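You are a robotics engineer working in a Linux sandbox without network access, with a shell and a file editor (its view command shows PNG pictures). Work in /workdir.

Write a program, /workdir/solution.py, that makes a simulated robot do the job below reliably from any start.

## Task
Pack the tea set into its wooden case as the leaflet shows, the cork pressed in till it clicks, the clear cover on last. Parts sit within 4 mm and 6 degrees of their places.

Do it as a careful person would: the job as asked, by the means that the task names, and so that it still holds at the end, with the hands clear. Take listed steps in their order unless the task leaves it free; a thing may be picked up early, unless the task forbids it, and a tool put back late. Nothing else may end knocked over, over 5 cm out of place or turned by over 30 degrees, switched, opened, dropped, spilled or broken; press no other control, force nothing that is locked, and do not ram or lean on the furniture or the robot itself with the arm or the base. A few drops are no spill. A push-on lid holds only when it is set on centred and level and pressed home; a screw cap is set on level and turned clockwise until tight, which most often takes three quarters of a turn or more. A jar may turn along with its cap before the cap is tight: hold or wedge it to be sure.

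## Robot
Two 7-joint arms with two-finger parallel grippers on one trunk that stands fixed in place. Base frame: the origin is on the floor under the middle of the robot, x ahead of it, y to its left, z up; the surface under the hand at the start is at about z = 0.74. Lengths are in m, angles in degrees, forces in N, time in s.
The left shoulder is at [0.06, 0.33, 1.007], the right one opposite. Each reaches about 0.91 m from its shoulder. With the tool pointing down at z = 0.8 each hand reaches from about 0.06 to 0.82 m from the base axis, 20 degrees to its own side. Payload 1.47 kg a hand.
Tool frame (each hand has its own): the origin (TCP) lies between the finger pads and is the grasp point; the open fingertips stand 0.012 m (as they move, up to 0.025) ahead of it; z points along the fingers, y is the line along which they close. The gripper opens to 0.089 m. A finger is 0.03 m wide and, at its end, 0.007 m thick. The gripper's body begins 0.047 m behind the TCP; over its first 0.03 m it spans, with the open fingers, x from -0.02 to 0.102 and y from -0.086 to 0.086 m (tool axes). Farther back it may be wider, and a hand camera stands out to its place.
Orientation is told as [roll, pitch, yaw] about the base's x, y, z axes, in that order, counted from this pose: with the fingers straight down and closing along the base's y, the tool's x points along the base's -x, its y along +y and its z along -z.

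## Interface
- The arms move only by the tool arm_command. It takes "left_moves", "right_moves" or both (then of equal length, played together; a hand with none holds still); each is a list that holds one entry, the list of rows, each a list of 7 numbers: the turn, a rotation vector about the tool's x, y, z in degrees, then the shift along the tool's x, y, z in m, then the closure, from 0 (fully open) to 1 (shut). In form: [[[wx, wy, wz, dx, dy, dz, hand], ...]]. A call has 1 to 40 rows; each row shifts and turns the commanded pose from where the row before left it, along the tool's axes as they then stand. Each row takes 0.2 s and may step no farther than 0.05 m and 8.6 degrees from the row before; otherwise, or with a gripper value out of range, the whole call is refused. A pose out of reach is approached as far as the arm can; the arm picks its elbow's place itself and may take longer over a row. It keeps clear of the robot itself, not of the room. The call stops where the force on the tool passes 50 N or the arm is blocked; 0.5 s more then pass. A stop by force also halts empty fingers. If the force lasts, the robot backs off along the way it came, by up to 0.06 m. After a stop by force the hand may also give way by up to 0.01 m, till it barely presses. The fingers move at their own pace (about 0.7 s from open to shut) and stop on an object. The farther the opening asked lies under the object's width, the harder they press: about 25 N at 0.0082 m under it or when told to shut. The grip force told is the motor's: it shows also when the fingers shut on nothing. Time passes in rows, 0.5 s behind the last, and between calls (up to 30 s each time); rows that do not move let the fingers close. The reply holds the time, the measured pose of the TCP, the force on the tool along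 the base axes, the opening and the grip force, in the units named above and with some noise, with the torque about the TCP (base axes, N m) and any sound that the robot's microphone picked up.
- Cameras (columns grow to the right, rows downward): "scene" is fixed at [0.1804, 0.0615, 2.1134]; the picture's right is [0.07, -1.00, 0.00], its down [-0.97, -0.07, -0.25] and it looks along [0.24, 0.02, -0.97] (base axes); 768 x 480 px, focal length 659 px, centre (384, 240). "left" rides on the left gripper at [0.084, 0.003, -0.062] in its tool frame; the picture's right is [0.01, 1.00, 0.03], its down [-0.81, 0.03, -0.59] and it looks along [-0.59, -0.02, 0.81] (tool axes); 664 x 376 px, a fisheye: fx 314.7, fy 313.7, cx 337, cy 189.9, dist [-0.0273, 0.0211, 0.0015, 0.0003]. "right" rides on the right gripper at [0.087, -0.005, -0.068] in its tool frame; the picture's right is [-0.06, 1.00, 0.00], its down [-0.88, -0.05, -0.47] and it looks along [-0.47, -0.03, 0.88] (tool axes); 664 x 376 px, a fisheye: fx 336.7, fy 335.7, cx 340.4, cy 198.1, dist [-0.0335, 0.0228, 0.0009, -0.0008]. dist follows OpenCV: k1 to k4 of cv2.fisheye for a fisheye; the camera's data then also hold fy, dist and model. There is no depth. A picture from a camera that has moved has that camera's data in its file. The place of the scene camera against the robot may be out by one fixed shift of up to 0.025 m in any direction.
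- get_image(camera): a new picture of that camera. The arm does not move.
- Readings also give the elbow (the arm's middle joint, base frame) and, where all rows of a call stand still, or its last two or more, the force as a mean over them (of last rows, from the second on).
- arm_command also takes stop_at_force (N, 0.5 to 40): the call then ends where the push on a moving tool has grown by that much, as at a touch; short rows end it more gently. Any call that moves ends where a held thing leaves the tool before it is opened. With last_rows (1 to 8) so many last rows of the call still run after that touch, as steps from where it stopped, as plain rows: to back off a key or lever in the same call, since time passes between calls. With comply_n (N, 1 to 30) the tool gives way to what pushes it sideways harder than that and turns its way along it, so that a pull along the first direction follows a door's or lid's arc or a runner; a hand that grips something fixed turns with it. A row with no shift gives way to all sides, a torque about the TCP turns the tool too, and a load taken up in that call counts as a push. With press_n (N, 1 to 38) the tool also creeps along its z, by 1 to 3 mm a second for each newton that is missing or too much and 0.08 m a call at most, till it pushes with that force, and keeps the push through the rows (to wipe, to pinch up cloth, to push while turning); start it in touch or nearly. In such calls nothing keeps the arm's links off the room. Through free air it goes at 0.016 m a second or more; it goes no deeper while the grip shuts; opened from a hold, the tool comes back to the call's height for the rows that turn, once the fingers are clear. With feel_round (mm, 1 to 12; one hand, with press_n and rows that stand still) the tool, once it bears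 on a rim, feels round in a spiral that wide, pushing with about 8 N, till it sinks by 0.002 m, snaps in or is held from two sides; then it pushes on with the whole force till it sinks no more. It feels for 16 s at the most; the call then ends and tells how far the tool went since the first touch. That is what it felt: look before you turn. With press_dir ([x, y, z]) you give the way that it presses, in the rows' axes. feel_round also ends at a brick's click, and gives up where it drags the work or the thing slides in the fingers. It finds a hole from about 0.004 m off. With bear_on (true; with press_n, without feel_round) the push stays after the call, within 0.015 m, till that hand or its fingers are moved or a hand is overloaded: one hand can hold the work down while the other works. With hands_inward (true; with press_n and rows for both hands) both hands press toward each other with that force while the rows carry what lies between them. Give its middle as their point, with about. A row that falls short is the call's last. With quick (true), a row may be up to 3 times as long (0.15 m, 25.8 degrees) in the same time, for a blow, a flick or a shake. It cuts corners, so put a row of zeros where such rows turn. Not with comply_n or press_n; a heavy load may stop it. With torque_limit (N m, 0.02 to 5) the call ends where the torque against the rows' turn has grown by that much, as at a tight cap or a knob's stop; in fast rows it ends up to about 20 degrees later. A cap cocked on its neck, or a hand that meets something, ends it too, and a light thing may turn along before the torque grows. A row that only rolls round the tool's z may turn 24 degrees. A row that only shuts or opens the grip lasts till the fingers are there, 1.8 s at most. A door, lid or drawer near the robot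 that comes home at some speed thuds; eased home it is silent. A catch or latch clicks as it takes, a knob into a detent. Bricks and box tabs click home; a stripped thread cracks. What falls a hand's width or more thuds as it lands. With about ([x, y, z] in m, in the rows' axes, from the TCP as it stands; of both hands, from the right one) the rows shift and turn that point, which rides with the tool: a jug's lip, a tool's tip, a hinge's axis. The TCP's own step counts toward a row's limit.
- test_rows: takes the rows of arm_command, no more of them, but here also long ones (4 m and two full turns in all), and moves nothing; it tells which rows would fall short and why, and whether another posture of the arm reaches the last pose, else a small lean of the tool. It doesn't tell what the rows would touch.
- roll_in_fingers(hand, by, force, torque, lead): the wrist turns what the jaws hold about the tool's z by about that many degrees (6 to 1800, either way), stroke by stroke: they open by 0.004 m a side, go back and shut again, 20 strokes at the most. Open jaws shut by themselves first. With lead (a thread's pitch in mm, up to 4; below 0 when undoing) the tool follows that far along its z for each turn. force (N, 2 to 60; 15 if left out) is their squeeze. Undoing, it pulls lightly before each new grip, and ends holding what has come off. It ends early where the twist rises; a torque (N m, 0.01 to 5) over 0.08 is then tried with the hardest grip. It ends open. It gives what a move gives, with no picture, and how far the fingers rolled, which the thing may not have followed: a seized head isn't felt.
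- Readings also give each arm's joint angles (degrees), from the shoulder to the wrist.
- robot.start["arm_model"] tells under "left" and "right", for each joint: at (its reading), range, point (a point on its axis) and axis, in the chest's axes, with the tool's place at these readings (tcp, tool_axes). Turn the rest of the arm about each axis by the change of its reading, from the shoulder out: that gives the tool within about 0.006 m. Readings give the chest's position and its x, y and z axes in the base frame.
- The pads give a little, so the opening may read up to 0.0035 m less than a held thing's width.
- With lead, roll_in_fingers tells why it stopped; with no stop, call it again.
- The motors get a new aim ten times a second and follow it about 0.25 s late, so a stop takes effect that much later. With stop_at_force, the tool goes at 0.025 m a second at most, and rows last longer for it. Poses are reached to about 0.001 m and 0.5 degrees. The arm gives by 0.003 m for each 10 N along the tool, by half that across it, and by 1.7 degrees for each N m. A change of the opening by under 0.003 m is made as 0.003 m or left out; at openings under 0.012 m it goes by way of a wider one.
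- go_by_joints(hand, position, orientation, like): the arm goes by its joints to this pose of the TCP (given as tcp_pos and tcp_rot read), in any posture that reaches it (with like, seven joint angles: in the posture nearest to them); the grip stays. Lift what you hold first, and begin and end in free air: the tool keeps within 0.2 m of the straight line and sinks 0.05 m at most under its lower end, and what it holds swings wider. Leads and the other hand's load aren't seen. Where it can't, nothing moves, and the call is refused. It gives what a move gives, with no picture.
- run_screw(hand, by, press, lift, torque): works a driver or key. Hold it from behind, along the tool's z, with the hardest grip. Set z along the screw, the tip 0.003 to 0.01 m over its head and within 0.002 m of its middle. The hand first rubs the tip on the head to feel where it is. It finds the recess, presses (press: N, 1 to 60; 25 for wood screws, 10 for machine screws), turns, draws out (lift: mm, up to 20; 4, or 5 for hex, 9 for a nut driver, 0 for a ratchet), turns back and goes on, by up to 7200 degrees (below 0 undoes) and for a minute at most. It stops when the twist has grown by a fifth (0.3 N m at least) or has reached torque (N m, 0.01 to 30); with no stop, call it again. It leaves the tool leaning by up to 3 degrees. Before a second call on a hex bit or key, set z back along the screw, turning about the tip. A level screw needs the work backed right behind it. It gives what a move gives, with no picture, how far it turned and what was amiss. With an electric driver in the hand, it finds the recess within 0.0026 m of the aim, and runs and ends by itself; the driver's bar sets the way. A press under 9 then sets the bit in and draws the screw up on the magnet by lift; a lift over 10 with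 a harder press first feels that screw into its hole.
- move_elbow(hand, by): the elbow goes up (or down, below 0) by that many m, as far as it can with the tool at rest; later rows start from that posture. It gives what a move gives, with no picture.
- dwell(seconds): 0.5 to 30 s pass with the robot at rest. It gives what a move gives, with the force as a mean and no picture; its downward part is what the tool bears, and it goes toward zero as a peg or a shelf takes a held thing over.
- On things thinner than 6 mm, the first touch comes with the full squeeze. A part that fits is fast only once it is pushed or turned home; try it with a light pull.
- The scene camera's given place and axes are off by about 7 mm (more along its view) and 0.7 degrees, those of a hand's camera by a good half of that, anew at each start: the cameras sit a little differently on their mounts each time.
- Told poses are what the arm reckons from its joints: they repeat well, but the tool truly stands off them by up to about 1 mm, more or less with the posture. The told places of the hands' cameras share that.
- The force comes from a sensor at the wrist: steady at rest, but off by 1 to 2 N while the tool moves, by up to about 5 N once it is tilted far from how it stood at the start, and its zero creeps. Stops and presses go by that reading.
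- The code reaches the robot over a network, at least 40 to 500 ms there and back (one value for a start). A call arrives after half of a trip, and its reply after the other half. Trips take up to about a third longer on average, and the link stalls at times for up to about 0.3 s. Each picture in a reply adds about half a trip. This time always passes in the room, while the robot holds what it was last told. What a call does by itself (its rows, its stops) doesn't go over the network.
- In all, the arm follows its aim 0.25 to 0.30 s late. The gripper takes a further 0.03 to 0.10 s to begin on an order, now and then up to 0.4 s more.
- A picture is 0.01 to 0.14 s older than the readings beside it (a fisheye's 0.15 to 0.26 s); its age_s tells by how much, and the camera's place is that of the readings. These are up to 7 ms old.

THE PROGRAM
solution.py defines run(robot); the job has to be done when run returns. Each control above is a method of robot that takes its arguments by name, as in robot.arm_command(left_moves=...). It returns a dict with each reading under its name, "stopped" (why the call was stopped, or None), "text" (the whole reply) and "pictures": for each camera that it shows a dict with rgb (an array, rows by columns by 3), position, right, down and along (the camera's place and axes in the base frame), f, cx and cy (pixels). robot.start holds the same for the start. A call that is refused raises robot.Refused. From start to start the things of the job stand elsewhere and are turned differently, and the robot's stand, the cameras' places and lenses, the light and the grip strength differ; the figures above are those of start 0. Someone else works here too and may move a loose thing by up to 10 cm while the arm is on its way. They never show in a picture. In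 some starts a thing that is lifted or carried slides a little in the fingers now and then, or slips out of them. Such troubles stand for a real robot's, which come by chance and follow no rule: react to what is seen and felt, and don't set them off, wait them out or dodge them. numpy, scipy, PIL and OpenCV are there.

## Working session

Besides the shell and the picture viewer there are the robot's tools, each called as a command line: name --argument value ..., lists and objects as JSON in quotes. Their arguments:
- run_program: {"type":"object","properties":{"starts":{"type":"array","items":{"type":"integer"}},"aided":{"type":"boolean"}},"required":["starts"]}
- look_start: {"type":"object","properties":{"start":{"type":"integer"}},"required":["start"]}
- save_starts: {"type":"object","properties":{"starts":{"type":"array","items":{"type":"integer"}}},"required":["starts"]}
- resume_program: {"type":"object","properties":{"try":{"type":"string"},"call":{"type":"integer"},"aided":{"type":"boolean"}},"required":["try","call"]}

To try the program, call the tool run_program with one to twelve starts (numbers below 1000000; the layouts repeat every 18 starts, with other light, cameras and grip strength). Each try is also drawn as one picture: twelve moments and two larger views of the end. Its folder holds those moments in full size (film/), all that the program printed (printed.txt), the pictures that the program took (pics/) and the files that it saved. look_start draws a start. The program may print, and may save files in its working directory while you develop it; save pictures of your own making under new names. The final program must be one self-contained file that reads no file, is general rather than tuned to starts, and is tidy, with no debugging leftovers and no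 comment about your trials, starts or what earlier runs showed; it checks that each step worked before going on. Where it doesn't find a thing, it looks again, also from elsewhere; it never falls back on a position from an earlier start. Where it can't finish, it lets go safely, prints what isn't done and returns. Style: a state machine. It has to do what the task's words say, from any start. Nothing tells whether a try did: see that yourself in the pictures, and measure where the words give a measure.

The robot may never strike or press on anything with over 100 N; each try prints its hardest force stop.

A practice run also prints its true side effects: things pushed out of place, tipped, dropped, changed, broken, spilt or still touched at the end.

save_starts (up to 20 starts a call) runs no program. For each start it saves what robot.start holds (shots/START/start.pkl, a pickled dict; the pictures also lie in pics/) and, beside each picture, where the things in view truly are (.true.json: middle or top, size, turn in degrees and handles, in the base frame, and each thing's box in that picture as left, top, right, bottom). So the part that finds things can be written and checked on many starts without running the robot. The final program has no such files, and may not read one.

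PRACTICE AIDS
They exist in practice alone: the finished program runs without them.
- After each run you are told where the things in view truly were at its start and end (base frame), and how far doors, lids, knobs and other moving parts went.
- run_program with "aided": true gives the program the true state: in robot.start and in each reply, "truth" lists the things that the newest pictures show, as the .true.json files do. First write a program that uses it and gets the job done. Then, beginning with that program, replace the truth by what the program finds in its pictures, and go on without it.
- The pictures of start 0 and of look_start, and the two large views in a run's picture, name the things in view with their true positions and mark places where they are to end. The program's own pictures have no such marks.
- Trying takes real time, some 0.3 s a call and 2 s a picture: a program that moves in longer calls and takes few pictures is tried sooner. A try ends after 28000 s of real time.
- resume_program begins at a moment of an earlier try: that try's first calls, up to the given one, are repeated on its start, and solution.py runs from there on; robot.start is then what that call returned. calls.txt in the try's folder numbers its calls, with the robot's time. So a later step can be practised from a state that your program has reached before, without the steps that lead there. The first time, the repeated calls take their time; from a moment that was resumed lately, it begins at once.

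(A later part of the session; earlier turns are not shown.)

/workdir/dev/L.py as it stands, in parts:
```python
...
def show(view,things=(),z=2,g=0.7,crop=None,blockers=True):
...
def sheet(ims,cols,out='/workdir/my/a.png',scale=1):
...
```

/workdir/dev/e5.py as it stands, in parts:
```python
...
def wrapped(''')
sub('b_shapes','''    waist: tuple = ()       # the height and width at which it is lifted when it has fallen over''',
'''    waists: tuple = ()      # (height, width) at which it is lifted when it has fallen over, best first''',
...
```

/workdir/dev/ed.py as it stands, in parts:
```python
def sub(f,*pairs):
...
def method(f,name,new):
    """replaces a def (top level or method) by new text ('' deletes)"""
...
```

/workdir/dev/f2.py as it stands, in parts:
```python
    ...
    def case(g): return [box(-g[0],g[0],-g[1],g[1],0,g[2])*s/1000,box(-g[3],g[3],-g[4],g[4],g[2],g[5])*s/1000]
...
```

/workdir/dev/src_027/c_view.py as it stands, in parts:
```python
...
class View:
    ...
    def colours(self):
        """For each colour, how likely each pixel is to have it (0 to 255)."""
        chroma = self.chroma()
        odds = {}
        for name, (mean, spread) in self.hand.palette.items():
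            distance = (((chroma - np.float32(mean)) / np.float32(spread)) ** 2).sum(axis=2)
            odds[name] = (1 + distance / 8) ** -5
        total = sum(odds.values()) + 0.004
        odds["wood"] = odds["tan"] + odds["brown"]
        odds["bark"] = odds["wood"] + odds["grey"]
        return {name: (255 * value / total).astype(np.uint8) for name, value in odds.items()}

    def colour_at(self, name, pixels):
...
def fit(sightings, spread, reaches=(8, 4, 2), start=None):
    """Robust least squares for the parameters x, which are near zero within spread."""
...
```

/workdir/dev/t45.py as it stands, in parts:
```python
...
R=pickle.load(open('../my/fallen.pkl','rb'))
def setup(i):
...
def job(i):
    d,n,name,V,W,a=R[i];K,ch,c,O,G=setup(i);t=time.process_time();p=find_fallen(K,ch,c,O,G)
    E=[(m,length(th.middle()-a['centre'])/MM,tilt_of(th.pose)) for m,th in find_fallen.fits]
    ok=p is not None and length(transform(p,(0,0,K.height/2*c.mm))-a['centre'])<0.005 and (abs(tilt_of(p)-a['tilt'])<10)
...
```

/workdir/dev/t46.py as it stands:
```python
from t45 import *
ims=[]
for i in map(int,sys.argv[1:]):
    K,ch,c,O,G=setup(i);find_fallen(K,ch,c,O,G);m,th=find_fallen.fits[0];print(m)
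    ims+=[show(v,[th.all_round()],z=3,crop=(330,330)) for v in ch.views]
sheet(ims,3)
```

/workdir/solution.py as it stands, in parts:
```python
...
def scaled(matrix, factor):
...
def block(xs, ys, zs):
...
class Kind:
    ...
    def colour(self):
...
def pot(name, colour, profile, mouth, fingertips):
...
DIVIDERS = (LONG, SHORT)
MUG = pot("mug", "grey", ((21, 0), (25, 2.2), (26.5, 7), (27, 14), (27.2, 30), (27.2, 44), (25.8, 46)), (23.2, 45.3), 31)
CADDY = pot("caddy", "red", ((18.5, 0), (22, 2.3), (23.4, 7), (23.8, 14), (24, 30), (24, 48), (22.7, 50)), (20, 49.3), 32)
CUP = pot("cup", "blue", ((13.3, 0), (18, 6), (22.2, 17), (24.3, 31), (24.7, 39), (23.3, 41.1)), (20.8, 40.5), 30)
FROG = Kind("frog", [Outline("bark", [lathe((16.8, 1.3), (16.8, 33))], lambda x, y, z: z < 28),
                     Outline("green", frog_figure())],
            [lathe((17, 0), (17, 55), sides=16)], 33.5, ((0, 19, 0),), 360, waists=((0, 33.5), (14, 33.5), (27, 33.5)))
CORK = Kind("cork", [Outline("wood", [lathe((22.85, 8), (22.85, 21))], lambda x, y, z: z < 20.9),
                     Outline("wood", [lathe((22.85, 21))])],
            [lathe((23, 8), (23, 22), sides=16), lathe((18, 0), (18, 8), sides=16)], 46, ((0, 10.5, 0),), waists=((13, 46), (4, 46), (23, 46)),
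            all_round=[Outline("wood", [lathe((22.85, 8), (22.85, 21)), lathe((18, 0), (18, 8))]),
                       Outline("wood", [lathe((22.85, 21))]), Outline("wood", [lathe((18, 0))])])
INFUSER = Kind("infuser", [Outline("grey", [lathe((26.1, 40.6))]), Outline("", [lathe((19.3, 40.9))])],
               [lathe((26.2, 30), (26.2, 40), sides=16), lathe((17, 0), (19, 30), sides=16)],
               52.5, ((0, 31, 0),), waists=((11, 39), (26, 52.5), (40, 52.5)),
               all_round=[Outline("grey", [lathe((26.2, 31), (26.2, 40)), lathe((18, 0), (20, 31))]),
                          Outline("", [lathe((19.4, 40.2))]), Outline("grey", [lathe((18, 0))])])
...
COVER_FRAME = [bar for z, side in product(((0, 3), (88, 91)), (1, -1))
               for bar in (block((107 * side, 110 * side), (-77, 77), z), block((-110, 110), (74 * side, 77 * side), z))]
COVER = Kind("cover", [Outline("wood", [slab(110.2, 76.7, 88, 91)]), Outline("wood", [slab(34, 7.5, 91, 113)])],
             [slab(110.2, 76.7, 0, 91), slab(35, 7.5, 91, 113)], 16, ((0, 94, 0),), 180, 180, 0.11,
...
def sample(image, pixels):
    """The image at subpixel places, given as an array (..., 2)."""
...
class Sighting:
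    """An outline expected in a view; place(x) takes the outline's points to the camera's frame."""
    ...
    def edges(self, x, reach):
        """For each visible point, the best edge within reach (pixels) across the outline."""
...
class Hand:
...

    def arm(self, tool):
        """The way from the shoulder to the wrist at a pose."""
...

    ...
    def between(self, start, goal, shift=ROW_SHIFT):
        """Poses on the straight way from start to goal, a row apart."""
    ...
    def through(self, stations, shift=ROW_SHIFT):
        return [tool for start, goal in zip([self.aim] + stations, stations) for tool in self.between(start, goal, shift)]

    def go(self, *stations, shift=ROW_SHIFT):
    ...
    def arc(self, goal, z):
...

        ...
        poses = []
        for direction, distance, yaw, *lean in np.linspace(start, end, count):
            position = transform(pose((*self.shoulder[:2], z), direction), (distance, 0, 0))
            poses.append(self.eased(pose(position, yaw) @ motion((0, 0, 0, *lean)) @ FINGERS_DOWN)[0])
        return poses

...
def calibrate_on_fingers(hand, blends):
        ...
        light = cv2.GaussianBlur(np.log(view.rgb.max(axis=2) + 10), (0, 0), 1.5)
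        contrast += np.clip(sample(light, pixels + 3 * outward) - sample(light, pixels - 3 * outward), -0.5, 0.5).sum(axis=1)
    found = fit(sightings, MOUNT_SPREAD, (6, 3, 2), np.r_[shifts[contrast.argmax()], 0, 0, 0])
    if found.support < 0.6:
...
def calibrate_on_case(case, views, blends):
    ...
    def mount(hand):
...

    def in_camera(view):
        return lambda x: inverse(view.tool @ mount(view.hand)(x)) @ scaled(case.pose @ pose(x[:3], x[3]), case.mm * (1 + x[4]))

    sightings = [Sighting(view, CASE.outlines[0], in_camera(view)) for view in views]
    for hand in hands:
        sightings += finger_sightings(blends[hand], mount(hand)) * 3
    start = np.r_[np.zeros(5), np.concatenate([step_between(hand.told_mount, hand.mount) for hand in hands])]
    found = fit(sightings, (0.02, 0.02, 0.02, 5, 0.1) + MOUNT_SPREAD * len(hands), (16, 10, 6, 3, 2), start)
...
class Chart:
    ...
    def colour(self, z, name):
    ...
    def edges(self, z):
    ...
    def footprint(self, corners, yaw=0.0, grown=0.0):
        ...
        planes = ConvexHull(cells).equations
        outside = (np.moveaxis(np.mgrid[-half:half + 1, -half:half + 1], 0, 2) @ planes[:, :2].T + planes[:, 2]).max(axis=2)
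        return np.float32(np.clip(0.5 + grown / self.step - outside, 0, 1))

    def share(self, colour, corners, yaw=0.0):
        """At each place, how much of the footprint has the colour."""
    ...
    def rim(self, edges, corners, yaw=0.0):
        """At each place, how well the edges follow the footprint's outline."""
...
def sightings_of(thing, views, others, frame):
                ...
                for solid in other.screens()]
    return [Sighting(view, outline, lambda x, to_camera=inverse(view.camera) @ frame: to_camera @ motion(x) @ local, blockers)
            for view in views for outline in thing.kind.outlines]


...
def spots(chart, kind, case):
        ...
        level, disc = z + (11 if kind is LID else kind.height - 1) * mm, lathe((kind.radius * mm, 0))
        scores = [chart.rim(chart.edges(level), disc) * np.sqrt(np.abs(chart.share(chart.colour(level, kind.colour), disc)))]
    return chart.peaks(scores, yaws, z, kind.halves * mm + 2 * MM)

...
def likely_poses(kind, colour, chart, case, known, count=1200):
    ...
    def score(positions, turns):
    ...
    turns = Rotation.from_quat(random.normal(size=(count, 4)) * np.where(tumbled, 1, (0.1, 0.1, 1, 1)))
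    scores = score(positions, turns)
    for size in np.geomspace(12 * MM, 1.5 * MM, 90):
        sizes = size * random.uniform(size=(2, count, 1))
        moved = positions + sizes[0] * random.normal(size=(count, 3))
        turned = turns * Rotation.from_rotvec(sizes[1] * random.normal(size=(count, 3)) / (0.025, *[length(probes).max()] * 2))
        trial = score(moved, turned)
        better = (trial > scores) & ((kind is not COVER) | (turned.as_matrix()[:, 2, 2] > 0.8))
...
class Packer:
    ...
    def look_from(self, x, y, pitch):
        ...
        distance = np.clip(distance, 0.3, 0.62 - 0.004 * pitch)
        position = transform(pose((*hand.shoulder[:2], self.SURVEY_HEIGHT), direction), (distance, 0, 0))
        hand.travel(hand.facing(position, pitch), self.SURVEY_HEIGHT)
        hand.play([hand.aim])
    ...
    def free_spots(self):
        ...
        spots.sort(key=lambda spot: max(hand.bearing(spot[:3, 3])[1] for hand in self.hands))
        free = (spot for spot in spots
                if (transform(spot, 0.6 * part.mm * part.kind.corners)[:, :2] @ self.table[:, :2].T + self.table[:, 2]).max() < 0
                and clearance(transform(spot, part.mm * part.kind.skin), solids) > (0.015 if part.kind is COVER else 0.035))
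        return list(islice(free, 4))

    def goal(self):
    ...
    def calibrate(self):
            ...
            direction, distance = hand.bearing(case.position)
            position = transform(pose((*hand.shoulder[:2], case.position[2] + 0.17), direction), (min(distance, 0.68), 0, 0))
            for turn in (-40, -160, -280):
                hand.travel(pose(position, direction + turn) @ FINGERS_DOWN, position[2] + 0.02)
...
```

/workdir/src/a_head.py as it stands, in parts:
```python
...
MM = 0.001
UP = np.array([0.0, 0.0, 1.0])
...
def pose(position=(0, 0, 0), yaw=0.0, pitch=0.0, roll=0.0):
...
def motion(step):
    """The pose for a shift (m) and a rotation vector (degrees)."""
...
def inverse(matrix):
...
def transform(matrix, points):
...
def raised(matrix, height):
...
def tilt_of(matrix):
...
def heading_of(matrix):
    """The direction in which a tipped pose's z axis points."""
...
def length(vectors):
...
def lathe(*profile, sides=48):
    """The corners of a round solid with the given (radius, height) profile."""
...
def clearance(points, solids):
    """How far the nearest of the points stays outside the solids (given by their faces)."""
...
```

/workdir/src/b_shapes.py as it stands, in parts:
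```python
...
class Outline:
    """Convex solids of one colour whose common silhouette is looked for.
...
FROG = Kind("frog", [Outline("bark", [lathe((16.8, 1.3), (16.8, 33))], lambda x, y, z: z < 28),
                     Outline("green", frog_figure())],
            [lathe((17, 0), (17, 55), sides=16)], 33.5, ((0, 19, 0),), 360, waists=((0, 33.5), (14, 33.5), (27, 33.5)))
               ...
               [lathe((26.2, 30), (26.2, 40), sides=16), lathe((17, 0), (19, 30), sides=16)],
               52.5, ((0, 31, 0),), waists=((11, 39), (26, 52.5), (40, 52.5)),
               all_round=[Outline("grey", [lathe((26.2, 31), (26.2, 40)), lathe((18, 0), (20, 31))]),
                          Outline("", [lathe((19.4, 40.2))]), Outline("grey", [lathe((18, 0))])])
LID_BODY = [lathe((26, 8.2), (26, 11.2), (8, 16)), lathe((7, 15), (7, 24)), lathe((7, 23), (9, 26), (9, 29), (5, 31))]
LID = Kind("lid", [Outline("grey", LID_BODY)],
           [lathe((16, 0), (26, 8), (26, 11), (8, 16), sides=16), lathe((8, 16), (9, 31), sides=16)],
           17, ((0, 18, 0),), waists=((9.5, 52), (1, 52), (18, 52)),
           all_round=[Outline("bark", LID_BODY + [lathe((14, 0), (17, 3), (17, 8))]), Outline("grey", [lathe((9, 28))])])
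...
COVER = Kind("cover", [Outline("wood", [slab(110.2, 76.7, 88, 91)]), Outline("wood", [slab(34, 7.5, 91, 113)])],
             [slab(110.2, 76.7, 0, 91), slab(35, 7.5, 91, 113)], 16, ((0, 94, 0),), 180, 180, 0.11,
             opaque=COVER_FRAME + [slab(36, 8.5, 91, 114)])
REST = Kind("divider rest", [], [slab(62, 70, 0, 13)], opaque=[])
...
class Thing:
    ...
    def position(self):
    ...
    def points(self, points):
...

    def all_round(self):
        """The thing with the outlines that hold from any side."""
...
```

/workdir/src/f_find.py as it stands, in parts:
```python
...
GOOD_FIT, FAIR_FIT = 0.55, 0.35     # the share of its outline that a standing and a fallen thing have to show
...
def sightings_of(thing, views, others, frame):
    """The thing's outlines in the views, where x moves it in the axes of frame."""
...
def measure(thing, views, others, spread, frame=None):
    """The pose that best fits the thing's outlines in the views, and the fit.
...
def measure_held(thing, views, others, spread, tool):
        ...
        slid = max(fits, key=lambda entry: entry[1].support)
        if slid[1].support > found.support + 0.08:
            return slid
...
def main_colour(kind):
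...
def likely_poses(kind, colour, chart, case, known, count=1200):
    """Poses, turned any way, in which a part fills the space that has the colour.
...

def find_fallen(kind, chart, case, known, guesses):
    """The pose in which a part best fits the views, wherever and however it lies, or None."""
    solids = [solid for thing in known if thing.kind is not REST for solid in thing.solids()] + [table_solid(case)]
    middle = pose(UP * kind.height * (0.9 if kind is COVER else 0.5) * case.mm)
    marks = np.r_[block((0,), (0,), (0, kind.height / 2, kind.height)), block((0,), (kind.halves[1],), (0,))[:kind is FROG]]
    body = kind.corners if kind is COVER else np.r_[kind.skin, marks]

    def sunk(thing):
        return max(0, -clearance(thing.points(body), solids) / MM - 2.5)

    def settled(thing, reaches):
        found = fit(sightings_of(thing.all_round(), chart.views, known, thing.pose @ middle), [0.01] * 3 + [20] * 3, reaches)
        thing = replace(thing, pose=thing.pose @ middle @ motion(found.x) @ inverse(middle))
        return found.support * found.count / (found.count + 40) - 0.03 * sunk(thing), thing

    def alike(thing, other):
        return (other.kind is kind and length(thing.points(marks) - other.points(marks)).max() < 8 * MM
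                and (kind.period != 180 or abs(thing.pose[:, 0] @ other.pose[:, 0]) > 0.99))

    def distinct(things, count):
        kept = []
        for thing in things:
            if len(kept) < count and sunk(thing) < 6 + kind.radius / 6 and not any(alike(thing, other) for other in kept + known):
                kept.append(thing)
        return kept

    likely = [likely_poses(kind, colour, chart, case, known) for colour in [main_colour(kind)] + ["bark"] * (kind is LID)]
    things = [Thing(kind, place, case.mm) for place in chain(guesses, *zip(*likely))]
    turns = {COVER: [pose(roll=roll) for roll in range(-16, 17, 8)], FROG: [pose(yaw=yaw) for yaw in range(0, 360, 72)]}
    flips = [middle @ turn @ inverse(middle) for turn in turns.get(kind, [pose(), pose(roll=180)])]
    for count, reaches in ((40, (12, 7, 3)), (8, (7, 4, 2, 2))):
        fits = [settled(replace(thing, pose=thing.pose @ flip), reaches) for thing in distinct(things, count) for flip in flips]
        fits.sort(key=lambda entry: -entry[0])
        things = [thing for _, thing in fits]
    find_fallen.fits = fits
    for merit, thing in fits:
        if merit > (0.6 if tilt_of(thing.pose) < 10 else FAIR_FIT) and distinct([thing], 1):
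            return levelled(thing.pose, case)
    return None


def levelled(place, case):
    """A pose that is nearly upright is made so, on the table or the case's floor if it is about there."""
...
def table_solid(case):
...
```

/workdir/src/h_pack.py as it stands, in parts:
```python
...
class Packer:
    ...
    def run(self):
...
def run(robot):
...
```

```bash
cd /workdir/dev; python3 lg.py 030_start52 "^(locate|held|check|grip|lower T)" 150 190 | cut -c1-130; python3 t44.py; python3 t45.py "infuser"; python3 - <<'EOF'
import pickle
from t45 import *
i=[k for k,r in enumerate(R) if r[2]=='infuser'][-1]
import subprocess;subprocess.run(['python3','t46.py',str(i)])
EOF
```

```text
== 030_start52
152 check [0.3 -0.5 0.2 0 0 0 ] 0.8 80  ERR 0.4 -1.6 -0.3 0.0 0.0 0.0
154 locate 0.81 110 0.9  ERR 1.1 -1.2 1.0 0.1 0.0 0.0
156 locate 0.77 112 0.2  ERR 1.2 -1.0 1.0 0.3 0.0 0.0
159 grip 33.8 [-0.7 -0.1 0.1]  
162 held [-3.6 -0.5 0.6 0 -8.9 0 ] 0.66 85  ERR 3.9 -2.1 -5.3 0.8 3.3 0.0
164 held [-0.9 -0.1 0.6 0 -0.4 0 ] 0.68 90  ERR 5.2 -2.4 -5.8 0.7 0.3 3.0
170 check [-4.2 0.3 0 0 0 -0.5] 0.68 79  ERR -0.3 -1.4 0.0 0.0 0.0 0.0
172 locate 0.68 83 0.1  ERR -0.3 -1.3 0.0 -0.3 0.0 0.0
174 locate 0.7 89 0.2  ERR -0.3 -1.5 0.0 -0.5 0.0 0.0
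177 grip 33.8 [-0.7 0.2 1.4]  
180 held [1.1 -0.2 -1. 0 -1.7 0 ] 0.56 68  ERR -1.2 -1.5 1.2 -0.5 1.6 0.0
182 held [0.4 0.1 -0.8 0 -1.3 0 ] 0.57 68  ERR -1.5 -1.0 2.2 -0.5 1.3 2.0
185 lower True [-0.1 0.5 -2.7 -0.2 -0.1 0 ] [-0.9 -0.2 0.3]  
188 check [1. 0.5 0.1 0 0 -0.1] 0.7 97  ERR 0.4 -2.1 0.0 0.4 0.0 0.0
190 locate 0.99 108 0.7  ERR 0.1 -0.7 -0.3 0.0 0.0 0.0
47
26 23:40 infuse t  0 BAD best 0.25 e36 t157 | false 0.25 8s
33 28:54 infuse t  0 BAD best 0.35 e204 t138 | false 0.35 8s
43 30:52 infuse t180 BAD best 0.33 e3 t171 | false 0.15 9s
0.3299545982472812
```

View /workdir/my/a.png

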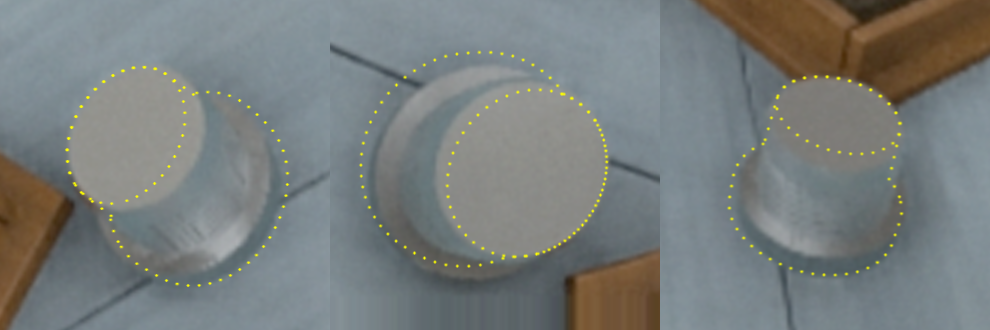

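```bash
cd /workdir/dev; python3 lg.py 030_start52 "^(grip)" 380 400; cat > e9.py <<'EOF'
from ed import *
sub('f_find','if slid[1].support > found.support + 0.08:','if 1 - slid[1].support < 0.62 * (1 - found.support):')
sub('b_shapes','''[lathe((26.2, 31), (26.2, 40)), lathe((18, 0), (20, 31))]),
                          Outline("", [lathe((19.4, 40.2))]), Outline("grey", [lathe((18, 0))])])''','''[lathe((26.2, 31), (26.2, 40)), lathe((20.5, 0), (20.5, 31))]),
                          Outline("", [lathe((19.4, 40.2))]), Outline("grey", [lathe((20.5, 0))])])''',
'all_round=[Outline("grey", [lathe((26.2, 31)','all_round=[Outline("steel", [lathe((26.2, 31)','waists=((11, 39)','waists=((11, 41)')
sub('c_view','''        odds["bark"] = odds["wood"] + odds["grey"]
''','''        odds["bark"] = odds["wood"] + odds["grey"]
        odds["steel"] = odds["bark"] + odds["table"] / 2
''')
EOF
python3 e9.py; python3 t45.py "infuser"
```

```text
== 030_start52
395 grip 40.6 [0.6 -0.4 -0.7]  
26 23:40 infuse t  0 BAD best 0.32 e38 t156 | false 0.32 8s
33 28:54 infuse t  0 BAD best 0.33 e211 t138 | false 0.33 9s
43 30:52 infuse t180 BAD best 0.25 e19 t51 | false 0.18 9s
```

```bash
cd /workdir/dev; cat > t47.py <<'EOF'
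from t45 import *
K,ch,c,O,G=setup(43);a=R[43][5]
P=pose(a['centre'],0,180)@pose((0,0,-20*c.mm))
ims=[]
for col,r0,r1,z in (('steel',20.5,20.5,31),('grey',20.5,20.5,31),('steel',20,20,31),('steel',20.5,20.5,33),('steel',21,21,33),('grey',20.5,20.5,33),('steel',20.5,20.5,35)):
    k=replace(K,outlines=[Outline(col,[lathe((26.1,z),(26.1,40)),lathe((r0,0),(r1,z))]),Outline('grey',[lathe((r0,0))])])
    th=Thing(k,P,c.mm);p,f=measure(th,ch.views,O,(2,2,2,2,2,2));print(col,r0,z,f.x*np.r_[1e3,1e3,1e3,1,1,1],round(f.support,2),f.count)
    if not ims: ims+=[show(v,[replace(th,pose=p)],z=3,crop=(330,330)) for v in ch.views]
sheet(ims,3)
P=likely_poses(K,'grey',ch,c,O);D=np.array([(transform(p,(0,0,K.height/2*c.mm))-a['centre'])/MM for p in P]);near=np.where(length(D)<40)[0]
print([(int(k),int(length(D[k])),int(tilt_of(P[k]))) for k in near[:14]])
EOF
python3 t47.py
```

```text
steel 20.5 31 [-0.392  1.694  1.452  1.719  1.725 -0.   ] 0.66 202
grey 20.5 31 [-0.397  1.643  1.602  1.885  1.892 -0.   ] 0.52 160
steel 20 31 [-0.052  0.968  0.697  0.919  1.1   -0.   ] 0.77 234
steel 20.5 33 [-0.406  1.708  1.481  1.531  1.771 -0.   ] 0.64 197
steel 21 33 [-0.786  2.281  2.41   1.396  3.04  -0.   ] 0.56 173
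grey 20.5 33 [-0.493  1.635  1.687  1.128  2.801  0.   ] 0.48 147
steel 20.5 35 [-0.422  1.707  1.528  1.378  1.872 -0.   ] 0.63 190
[(6, 9, 48), (13, 5, 53), (17, 8, 52), (22, 9, 46), (24, 14, 44), (25, 22, 128), (32, 20, 131), (33, 3, 53), (35, 9, 47), (39, 4, 54), (41, 3, 62), (42, 19, 121), (43, 9, 51), (45, 6, 45)]
```

View /workdir/my/a.png

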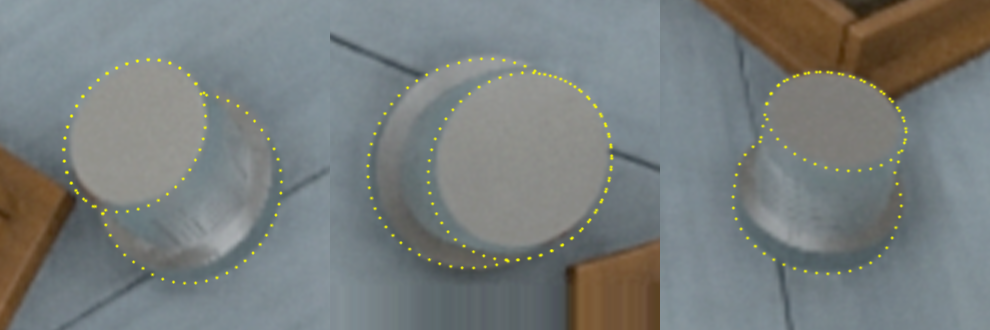

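```bash
cd /workdir/dev; sed -i 's/lathe((20.5, 0), (20.5, 31))/lathe((19.8, 0), (20, 31))/; s/lathe((20.5, 0))/lathe((19.8, 0))/; s/waists=((11, 41)/waists=((11, 40)/' ../src/b_shapes.py; cat > e9.py <<'EOF'
from ed import *
sub('b_shapes','''    def all_round(self):''','''    def laid(self, position, heading, tilt):
        """Its pose when it rests, tipped that way, on a level surface at the position."""
        turned = pose(position, heading, tilt) @ pose(-UP * self.kind.height / 2 * self.mm)
        return raised(turned, position[2] - transform(turned, self.kind.corners * self.mm)[:, 2].min())

    def all_round(self):''')
method('f_find','find_fallen','''
def find_fallen(kind, chart, case, known, guesses):
    """The pose in which a part best fits the views, wherever and however it lies, or None."""
    solids = [solid for thing in known if thing.kind is not REST for solid in thing.solids()] + [table_solid(case)]
    middle = pose(UP * kind.height * (0.9 if kind is COVER else 0.5) * case.mm)
    marks = [(0, 0, z) for z in np.linspace(0, kind.height, 3)] + [(0, kind.radius, 0)] * (kind is FROG)
    body = kind.corners if kind is COVER else np.r_[kind.skin, marks]

    def sunk(thing):
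        return max(0, -clearance(thing.points(body), solids) / MM - 2.5)

    def settled(thing, reaches):
        sightings = sightings_of(thing.all_round(), chart.views, known, thing.pose @ middle)
        found = fit(sightings, [0.01] * 3 + [20] * 3, reaches)
        thing = replace(thing, pose=thing.pose @ middle @ motion(found.x) @ inverse(middle))
        return found.support * found.count / (found.count + 40) - 0.03 * sunk(thing), thing

    def alike(thing, other):
        return (other.kind is kind and length(thing.points(marks) - other.points(marks)).max() < 8 * MM
                and (kind.period != 180 or abs(thing.pose[:, 0] @ other.pose[:, 0]) > 0.99))

    def distinct(things, count):
        kept = []
        for thing in things:
            possible = len(kept) < count and sunk(thing) < 6 + kind.radius / 6
            if possible and not any(alike(thing, other) for other in kept + known):
                kept.append(thing)
        return kept

    colours = [main_colour(kind)] + ["bark"] * (kind is LID)
    likely = [likely_poses(kind, colour, chart, case, known) for colour in colours]
    things = [Thing(kind, place, case.mm) for place in chain(guesses, *zip(*likely))]
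    if kind.period == 15:
        things[:0] = [replace(thing, pose=thing.laid((*thing.middle()[:2], case.position[2]), heading_of(thing.pose), tilt))
                      for thing, tilt in product(distinct(things, 10), (0, 90))]
    turns = {COVER: [pose(roll=roll) for roll in range(-16, 17, 8)], FROG: [pose(yaw=yaw) for yaw in range(0, 360, 72)]}
    flips = [middle @ turn @ inverse(middle) for turn in turns.get(kind, [pose(), pose(roll=180)])]
    for count, reaches in ((50, (12, 7, 3)), (8, (7, 4, 2, 2))):
        fits = [settled(replace(thing, pose=thing.pose @ flip), reaches)
                for thing, flip in product(distinct(things, count), flips)]
        fits.sort(key=lambda entry: -entry[0])
        things = [thing for _, thing in fits]
    find_fallen.fits = fits
    for merit, thing in fits:
        if merit > (0.6 if tilt_of(thing.pose) < 10 else FAIR_FIT) and distinct([thing], 1):
            return levelled(thing.pose, case)
    return None
''')
sub('f_find','''        things[:0] = [replace(thing, pose=thing.laid((*thing.middle()[:2], case.position[2]), heading_of(thing.pose), tilt))
                      for thing, tilt in product(distinct(things, 10), (0, 90))]
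''','''        for thing, tilt in product(distinct(things, 10), (0, 90)):
            below = (*thing.middle()[:2], case.position[2])
            things.insert(0, replace(thing, pose=thing.laid(below, heading_of(thing.pose), tilt)))
''')
EOF
python3 e9.py; python3 t45.py | grep -v "ok  best 0.[6789]"
```

```text
 4 21:33 long d t 91 BAD best 0.80 e3 t103 | false 0.00 8s
13 22:36 mug    t  0 BAD best 0.13 e55 t86 | false 0.13 8s
16 22:38 frog   t 90 BAD best 0.27 e11 t120 | false 0.21 32s
21 23:38 frog   t 90 ok  best 0.45 e2 t88 | false 0.00 33s
22 23:38 frog   t 90 ok  best 0.55 e2 t88 | false 0.00 34s
23 23:38 frog   t 90 ok  best 0.50 e2 t88 | false 0.00 34s
26 23:40 infuse t  0 BAD best 0.26 e38 t158 | false 0.26 8s
33 28:54 infuse t  0 BAD best 0.36 e210 t138 | false 0.36 8s
```

```bash
cd /workdir/dev; cat > e9.py <<'EOF'
from ed import *
sub('f_find','''    solids = [solid for thing in known if thing.kind is not REST for solid in thing.solids()] + [table_solid(case)]
''','''    hollow = (REST, MUG) if kind is INFUSER else (REST,)
    solids = [solid for thing in known if thing.kind not in hollow for solid in thing.solids()] + [table_solid(case)]
''','''        outside = (np.moveaxis(np.mgrid[-half:half + 1, -half:half + 1], 0, 2) @ planes[:, :2].T + planes[:, 2]).max(axis=2)
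''','''        grid = np.moveaxis(np.mgrid[-half:half + 1, -half:half + 1], 0, 2)
        outside = (grid @ planes[:, :2].T + planes[:, 2]).max(axis=2)
''','''    return [Sighting(view, outline, lambda x, to_camera=inverse(view.camera) @ frame: to_camera @ motion(x) @ local, blockers)
            for view in views for outline in thing.kind.outlines]
''','''
    def in_camera(view):
        to_camera = inverse(view.camera) @ frame
        return lambda x: to_camera @ motion(x) @ local

    return [Sighting(view, outline, in_camera(view), blockers) for view in views for outline in thing.kind.outlines]
''','''        scores = [chart.rim(chart.edges(level), disc) * np.sqrt(np.abs(chart.share(chart.colour(level, kind.colour), disc)))]
''','''        share = chart.share(chart.colour(level, kind.colour), disc)
        scores = [chart.rim(chart.edges(level), disc) * np.sqrt(np.abs(share))]
''','''        turned = turns * Rotation.from_rotvec(sizes[1] * random.normal(size=(count, 3)) / (0.025, *[length(probes).max()] * 2))
''','''        turned = turns * Rotation.from_rotvec(sizes[1] * random.normal(size=(count, 3)) / (0.025, lever, lever))
''','''    scores = score(positions, turns)
''','''    scores, lever = score(positions, turns), length(probes).max()
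''')
sub('b_shapes','''MUG = pot("mug", "grey", ((21, 0), (25, 2.2), (26.5, 7), (27, 14), (27.2, 30), (27.2, 44), (25.8, 46)), (23.2, 45.3), 31)
CADDY = pot("caddy", "red", ((18.5, 0), (22, 2.3), (23.4, 7), (23.8, 14), (24, 30), (24, 48), (22.7, 50)), (20, 49.3), 32)
CUP = pot("cup", "blue", ((13.3, 0), (18, 6), (22.2, 17), (24.3, 31), (24.7, 39), (23.3, 41.1)), (20.8, 40.5), 30)
''','''MUG = pot("mug", "grey", ((21, 0), (25, 2.2), (26.5, 7), (27, 14), (27.2, 30), (27.2, 44), (25.8, 46)),
          mouth=(23.2, 45.3), fingertips=31)
CADDY = pot("caddy", "red", ((18.5, 0), (22, 2.3), (23.4, 7), (23.8, 14), (24, 30), (24, 48), (22.7, 50)),
            mouth=(20, 49.3), fingertips=32)
CUP = pot("cup", "blue", ((13.3, 0), (18, 6), (22.2, 17), (24.3, 31), (24.7, 39), (23.3, 41.1)),
          mouth=(20.8, 40.5), fingertips=30)
''',''' 46, ((0, 10.5, 0),), waists=((13, 46), (4, 46), (23, 46)),
''','''
            46, ((0, 10.5, 0),), waists=((13, 46), (4, 46), (23, 46)),
''','''for bar in (block((107 * side, 110 * side), (-77, 77), z), block((-110, 110), (74 * side, 77 * side), z))]''',
'''for bar in (block((107 * side, 110 * side), (-77, 77), z),
                           block((-110, 110), (74 * side, 77 * side), z))]''')
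sub('d_hand','''        return [tool for start, goal in zip([self.aim] + stations, stations) for tool in self.between(start, goal, shift)]
''','''        legs = zip([self.aim] + stations, stations)
        return [tool for start, goal in legs for tool in self.between(start, goal, shift)]
''')
sub('e_calib','''        contrast += np.clip(sample(light, pixels + 3 * outward) - sample(light, pixels - 3 * outward), -0.5, 0.5).sum(axis=1)
''','''        brighter = sample(light, pixels + 3 * outward) - sample(light, pixels - 3 * outward)
        contrast += np.clip(brighter, -0.5, 0.5).sum(axis=1)
''','''        return lambda x: inverse(view.tool @ mount(view.hand)(x)) @ scaled(case.pose @ pose(x[:3], x[3]), case.mm * (1 + x[4]))
''','''        return lambda x: (inverse(view.tool @ mount(view.hand)(x))
                          @ scaled(case.pose @ pose(x[:3], x[3]), case.mm * (1 + x[4])))
''')
sub('h_pack','''        free = (spot for spot in spots
                if (transform(spot, 0.6 * part.mm * part.kind.corners)[:, :2] @ self.table[:, :2].T + self.table[:, 2]).max() < 0
                and clearance(transform(spot, part.mm * part.kind.skin), solids) > (0.015 if part.kind is COVER else 0.035))
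        return list(islice(free, 4))
''','''
        def free(spot):
            foot = transform(spot, 0.6 * part.mm * part.kind.corners)[:, :2]
            on_table = (foot @ self.table[:, :2].T + self.table[:, 2]).max() < 0
            room = 0.015 if part.kind is COVER else 0.035
            return on_table and clearance(transform(spot, part.mm * part.kind.skin), solids) > room

        return list(islice(filter(free, spots), 4))
''','''            position = transform(pose((*hand.shoulder[:2], case.position[2] + 0.17), direction), (min(distance, 0.68), 0, 0))
''','''            position = hand.position_at(direction, min(distance, 0.68), case.position[2] + 0.17)
''','''        position = transform(pose((*hand.shoulder[:2], self.SURVEY_HEIGHT), direction), (distance, 0, 0))
''','''        position = hand.position_at(direction, distance, self.SURVEY_HEIGHT)
''')
sub('d_hand','''    def arm(self, tool):''','''    def position_at(self, direction, distance, z):
        return transform(pose((*self.shoulder[:2], z), direction), (distance, 0, 0))

    def arm(self, tool):''','''            position = transform(pose((*self.shoulder[:2], z), direction), (distance, 0, 0))
            poses''','''            position = self.position_at(direction, distance, z)
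            poses''')
EOF
python3 e9.py; python3 t45.py infuser; python3 final.py; cp ../solution.py sol_031.py
```

```text
26 23:40 infuse t  0 ok  best 0.82 e2 t0 | false 0.00 7s
33 28:54 infuse t  0 BAD best 0.54 e4 t2 | false 0.15 8s
43 30:52 infuse t180 ok  best 0.69 e1 t179 | false 0.18 8s
unused ['__init__', '_']
undefined {'trouble'}
1984 lines; over 120: [274]
```

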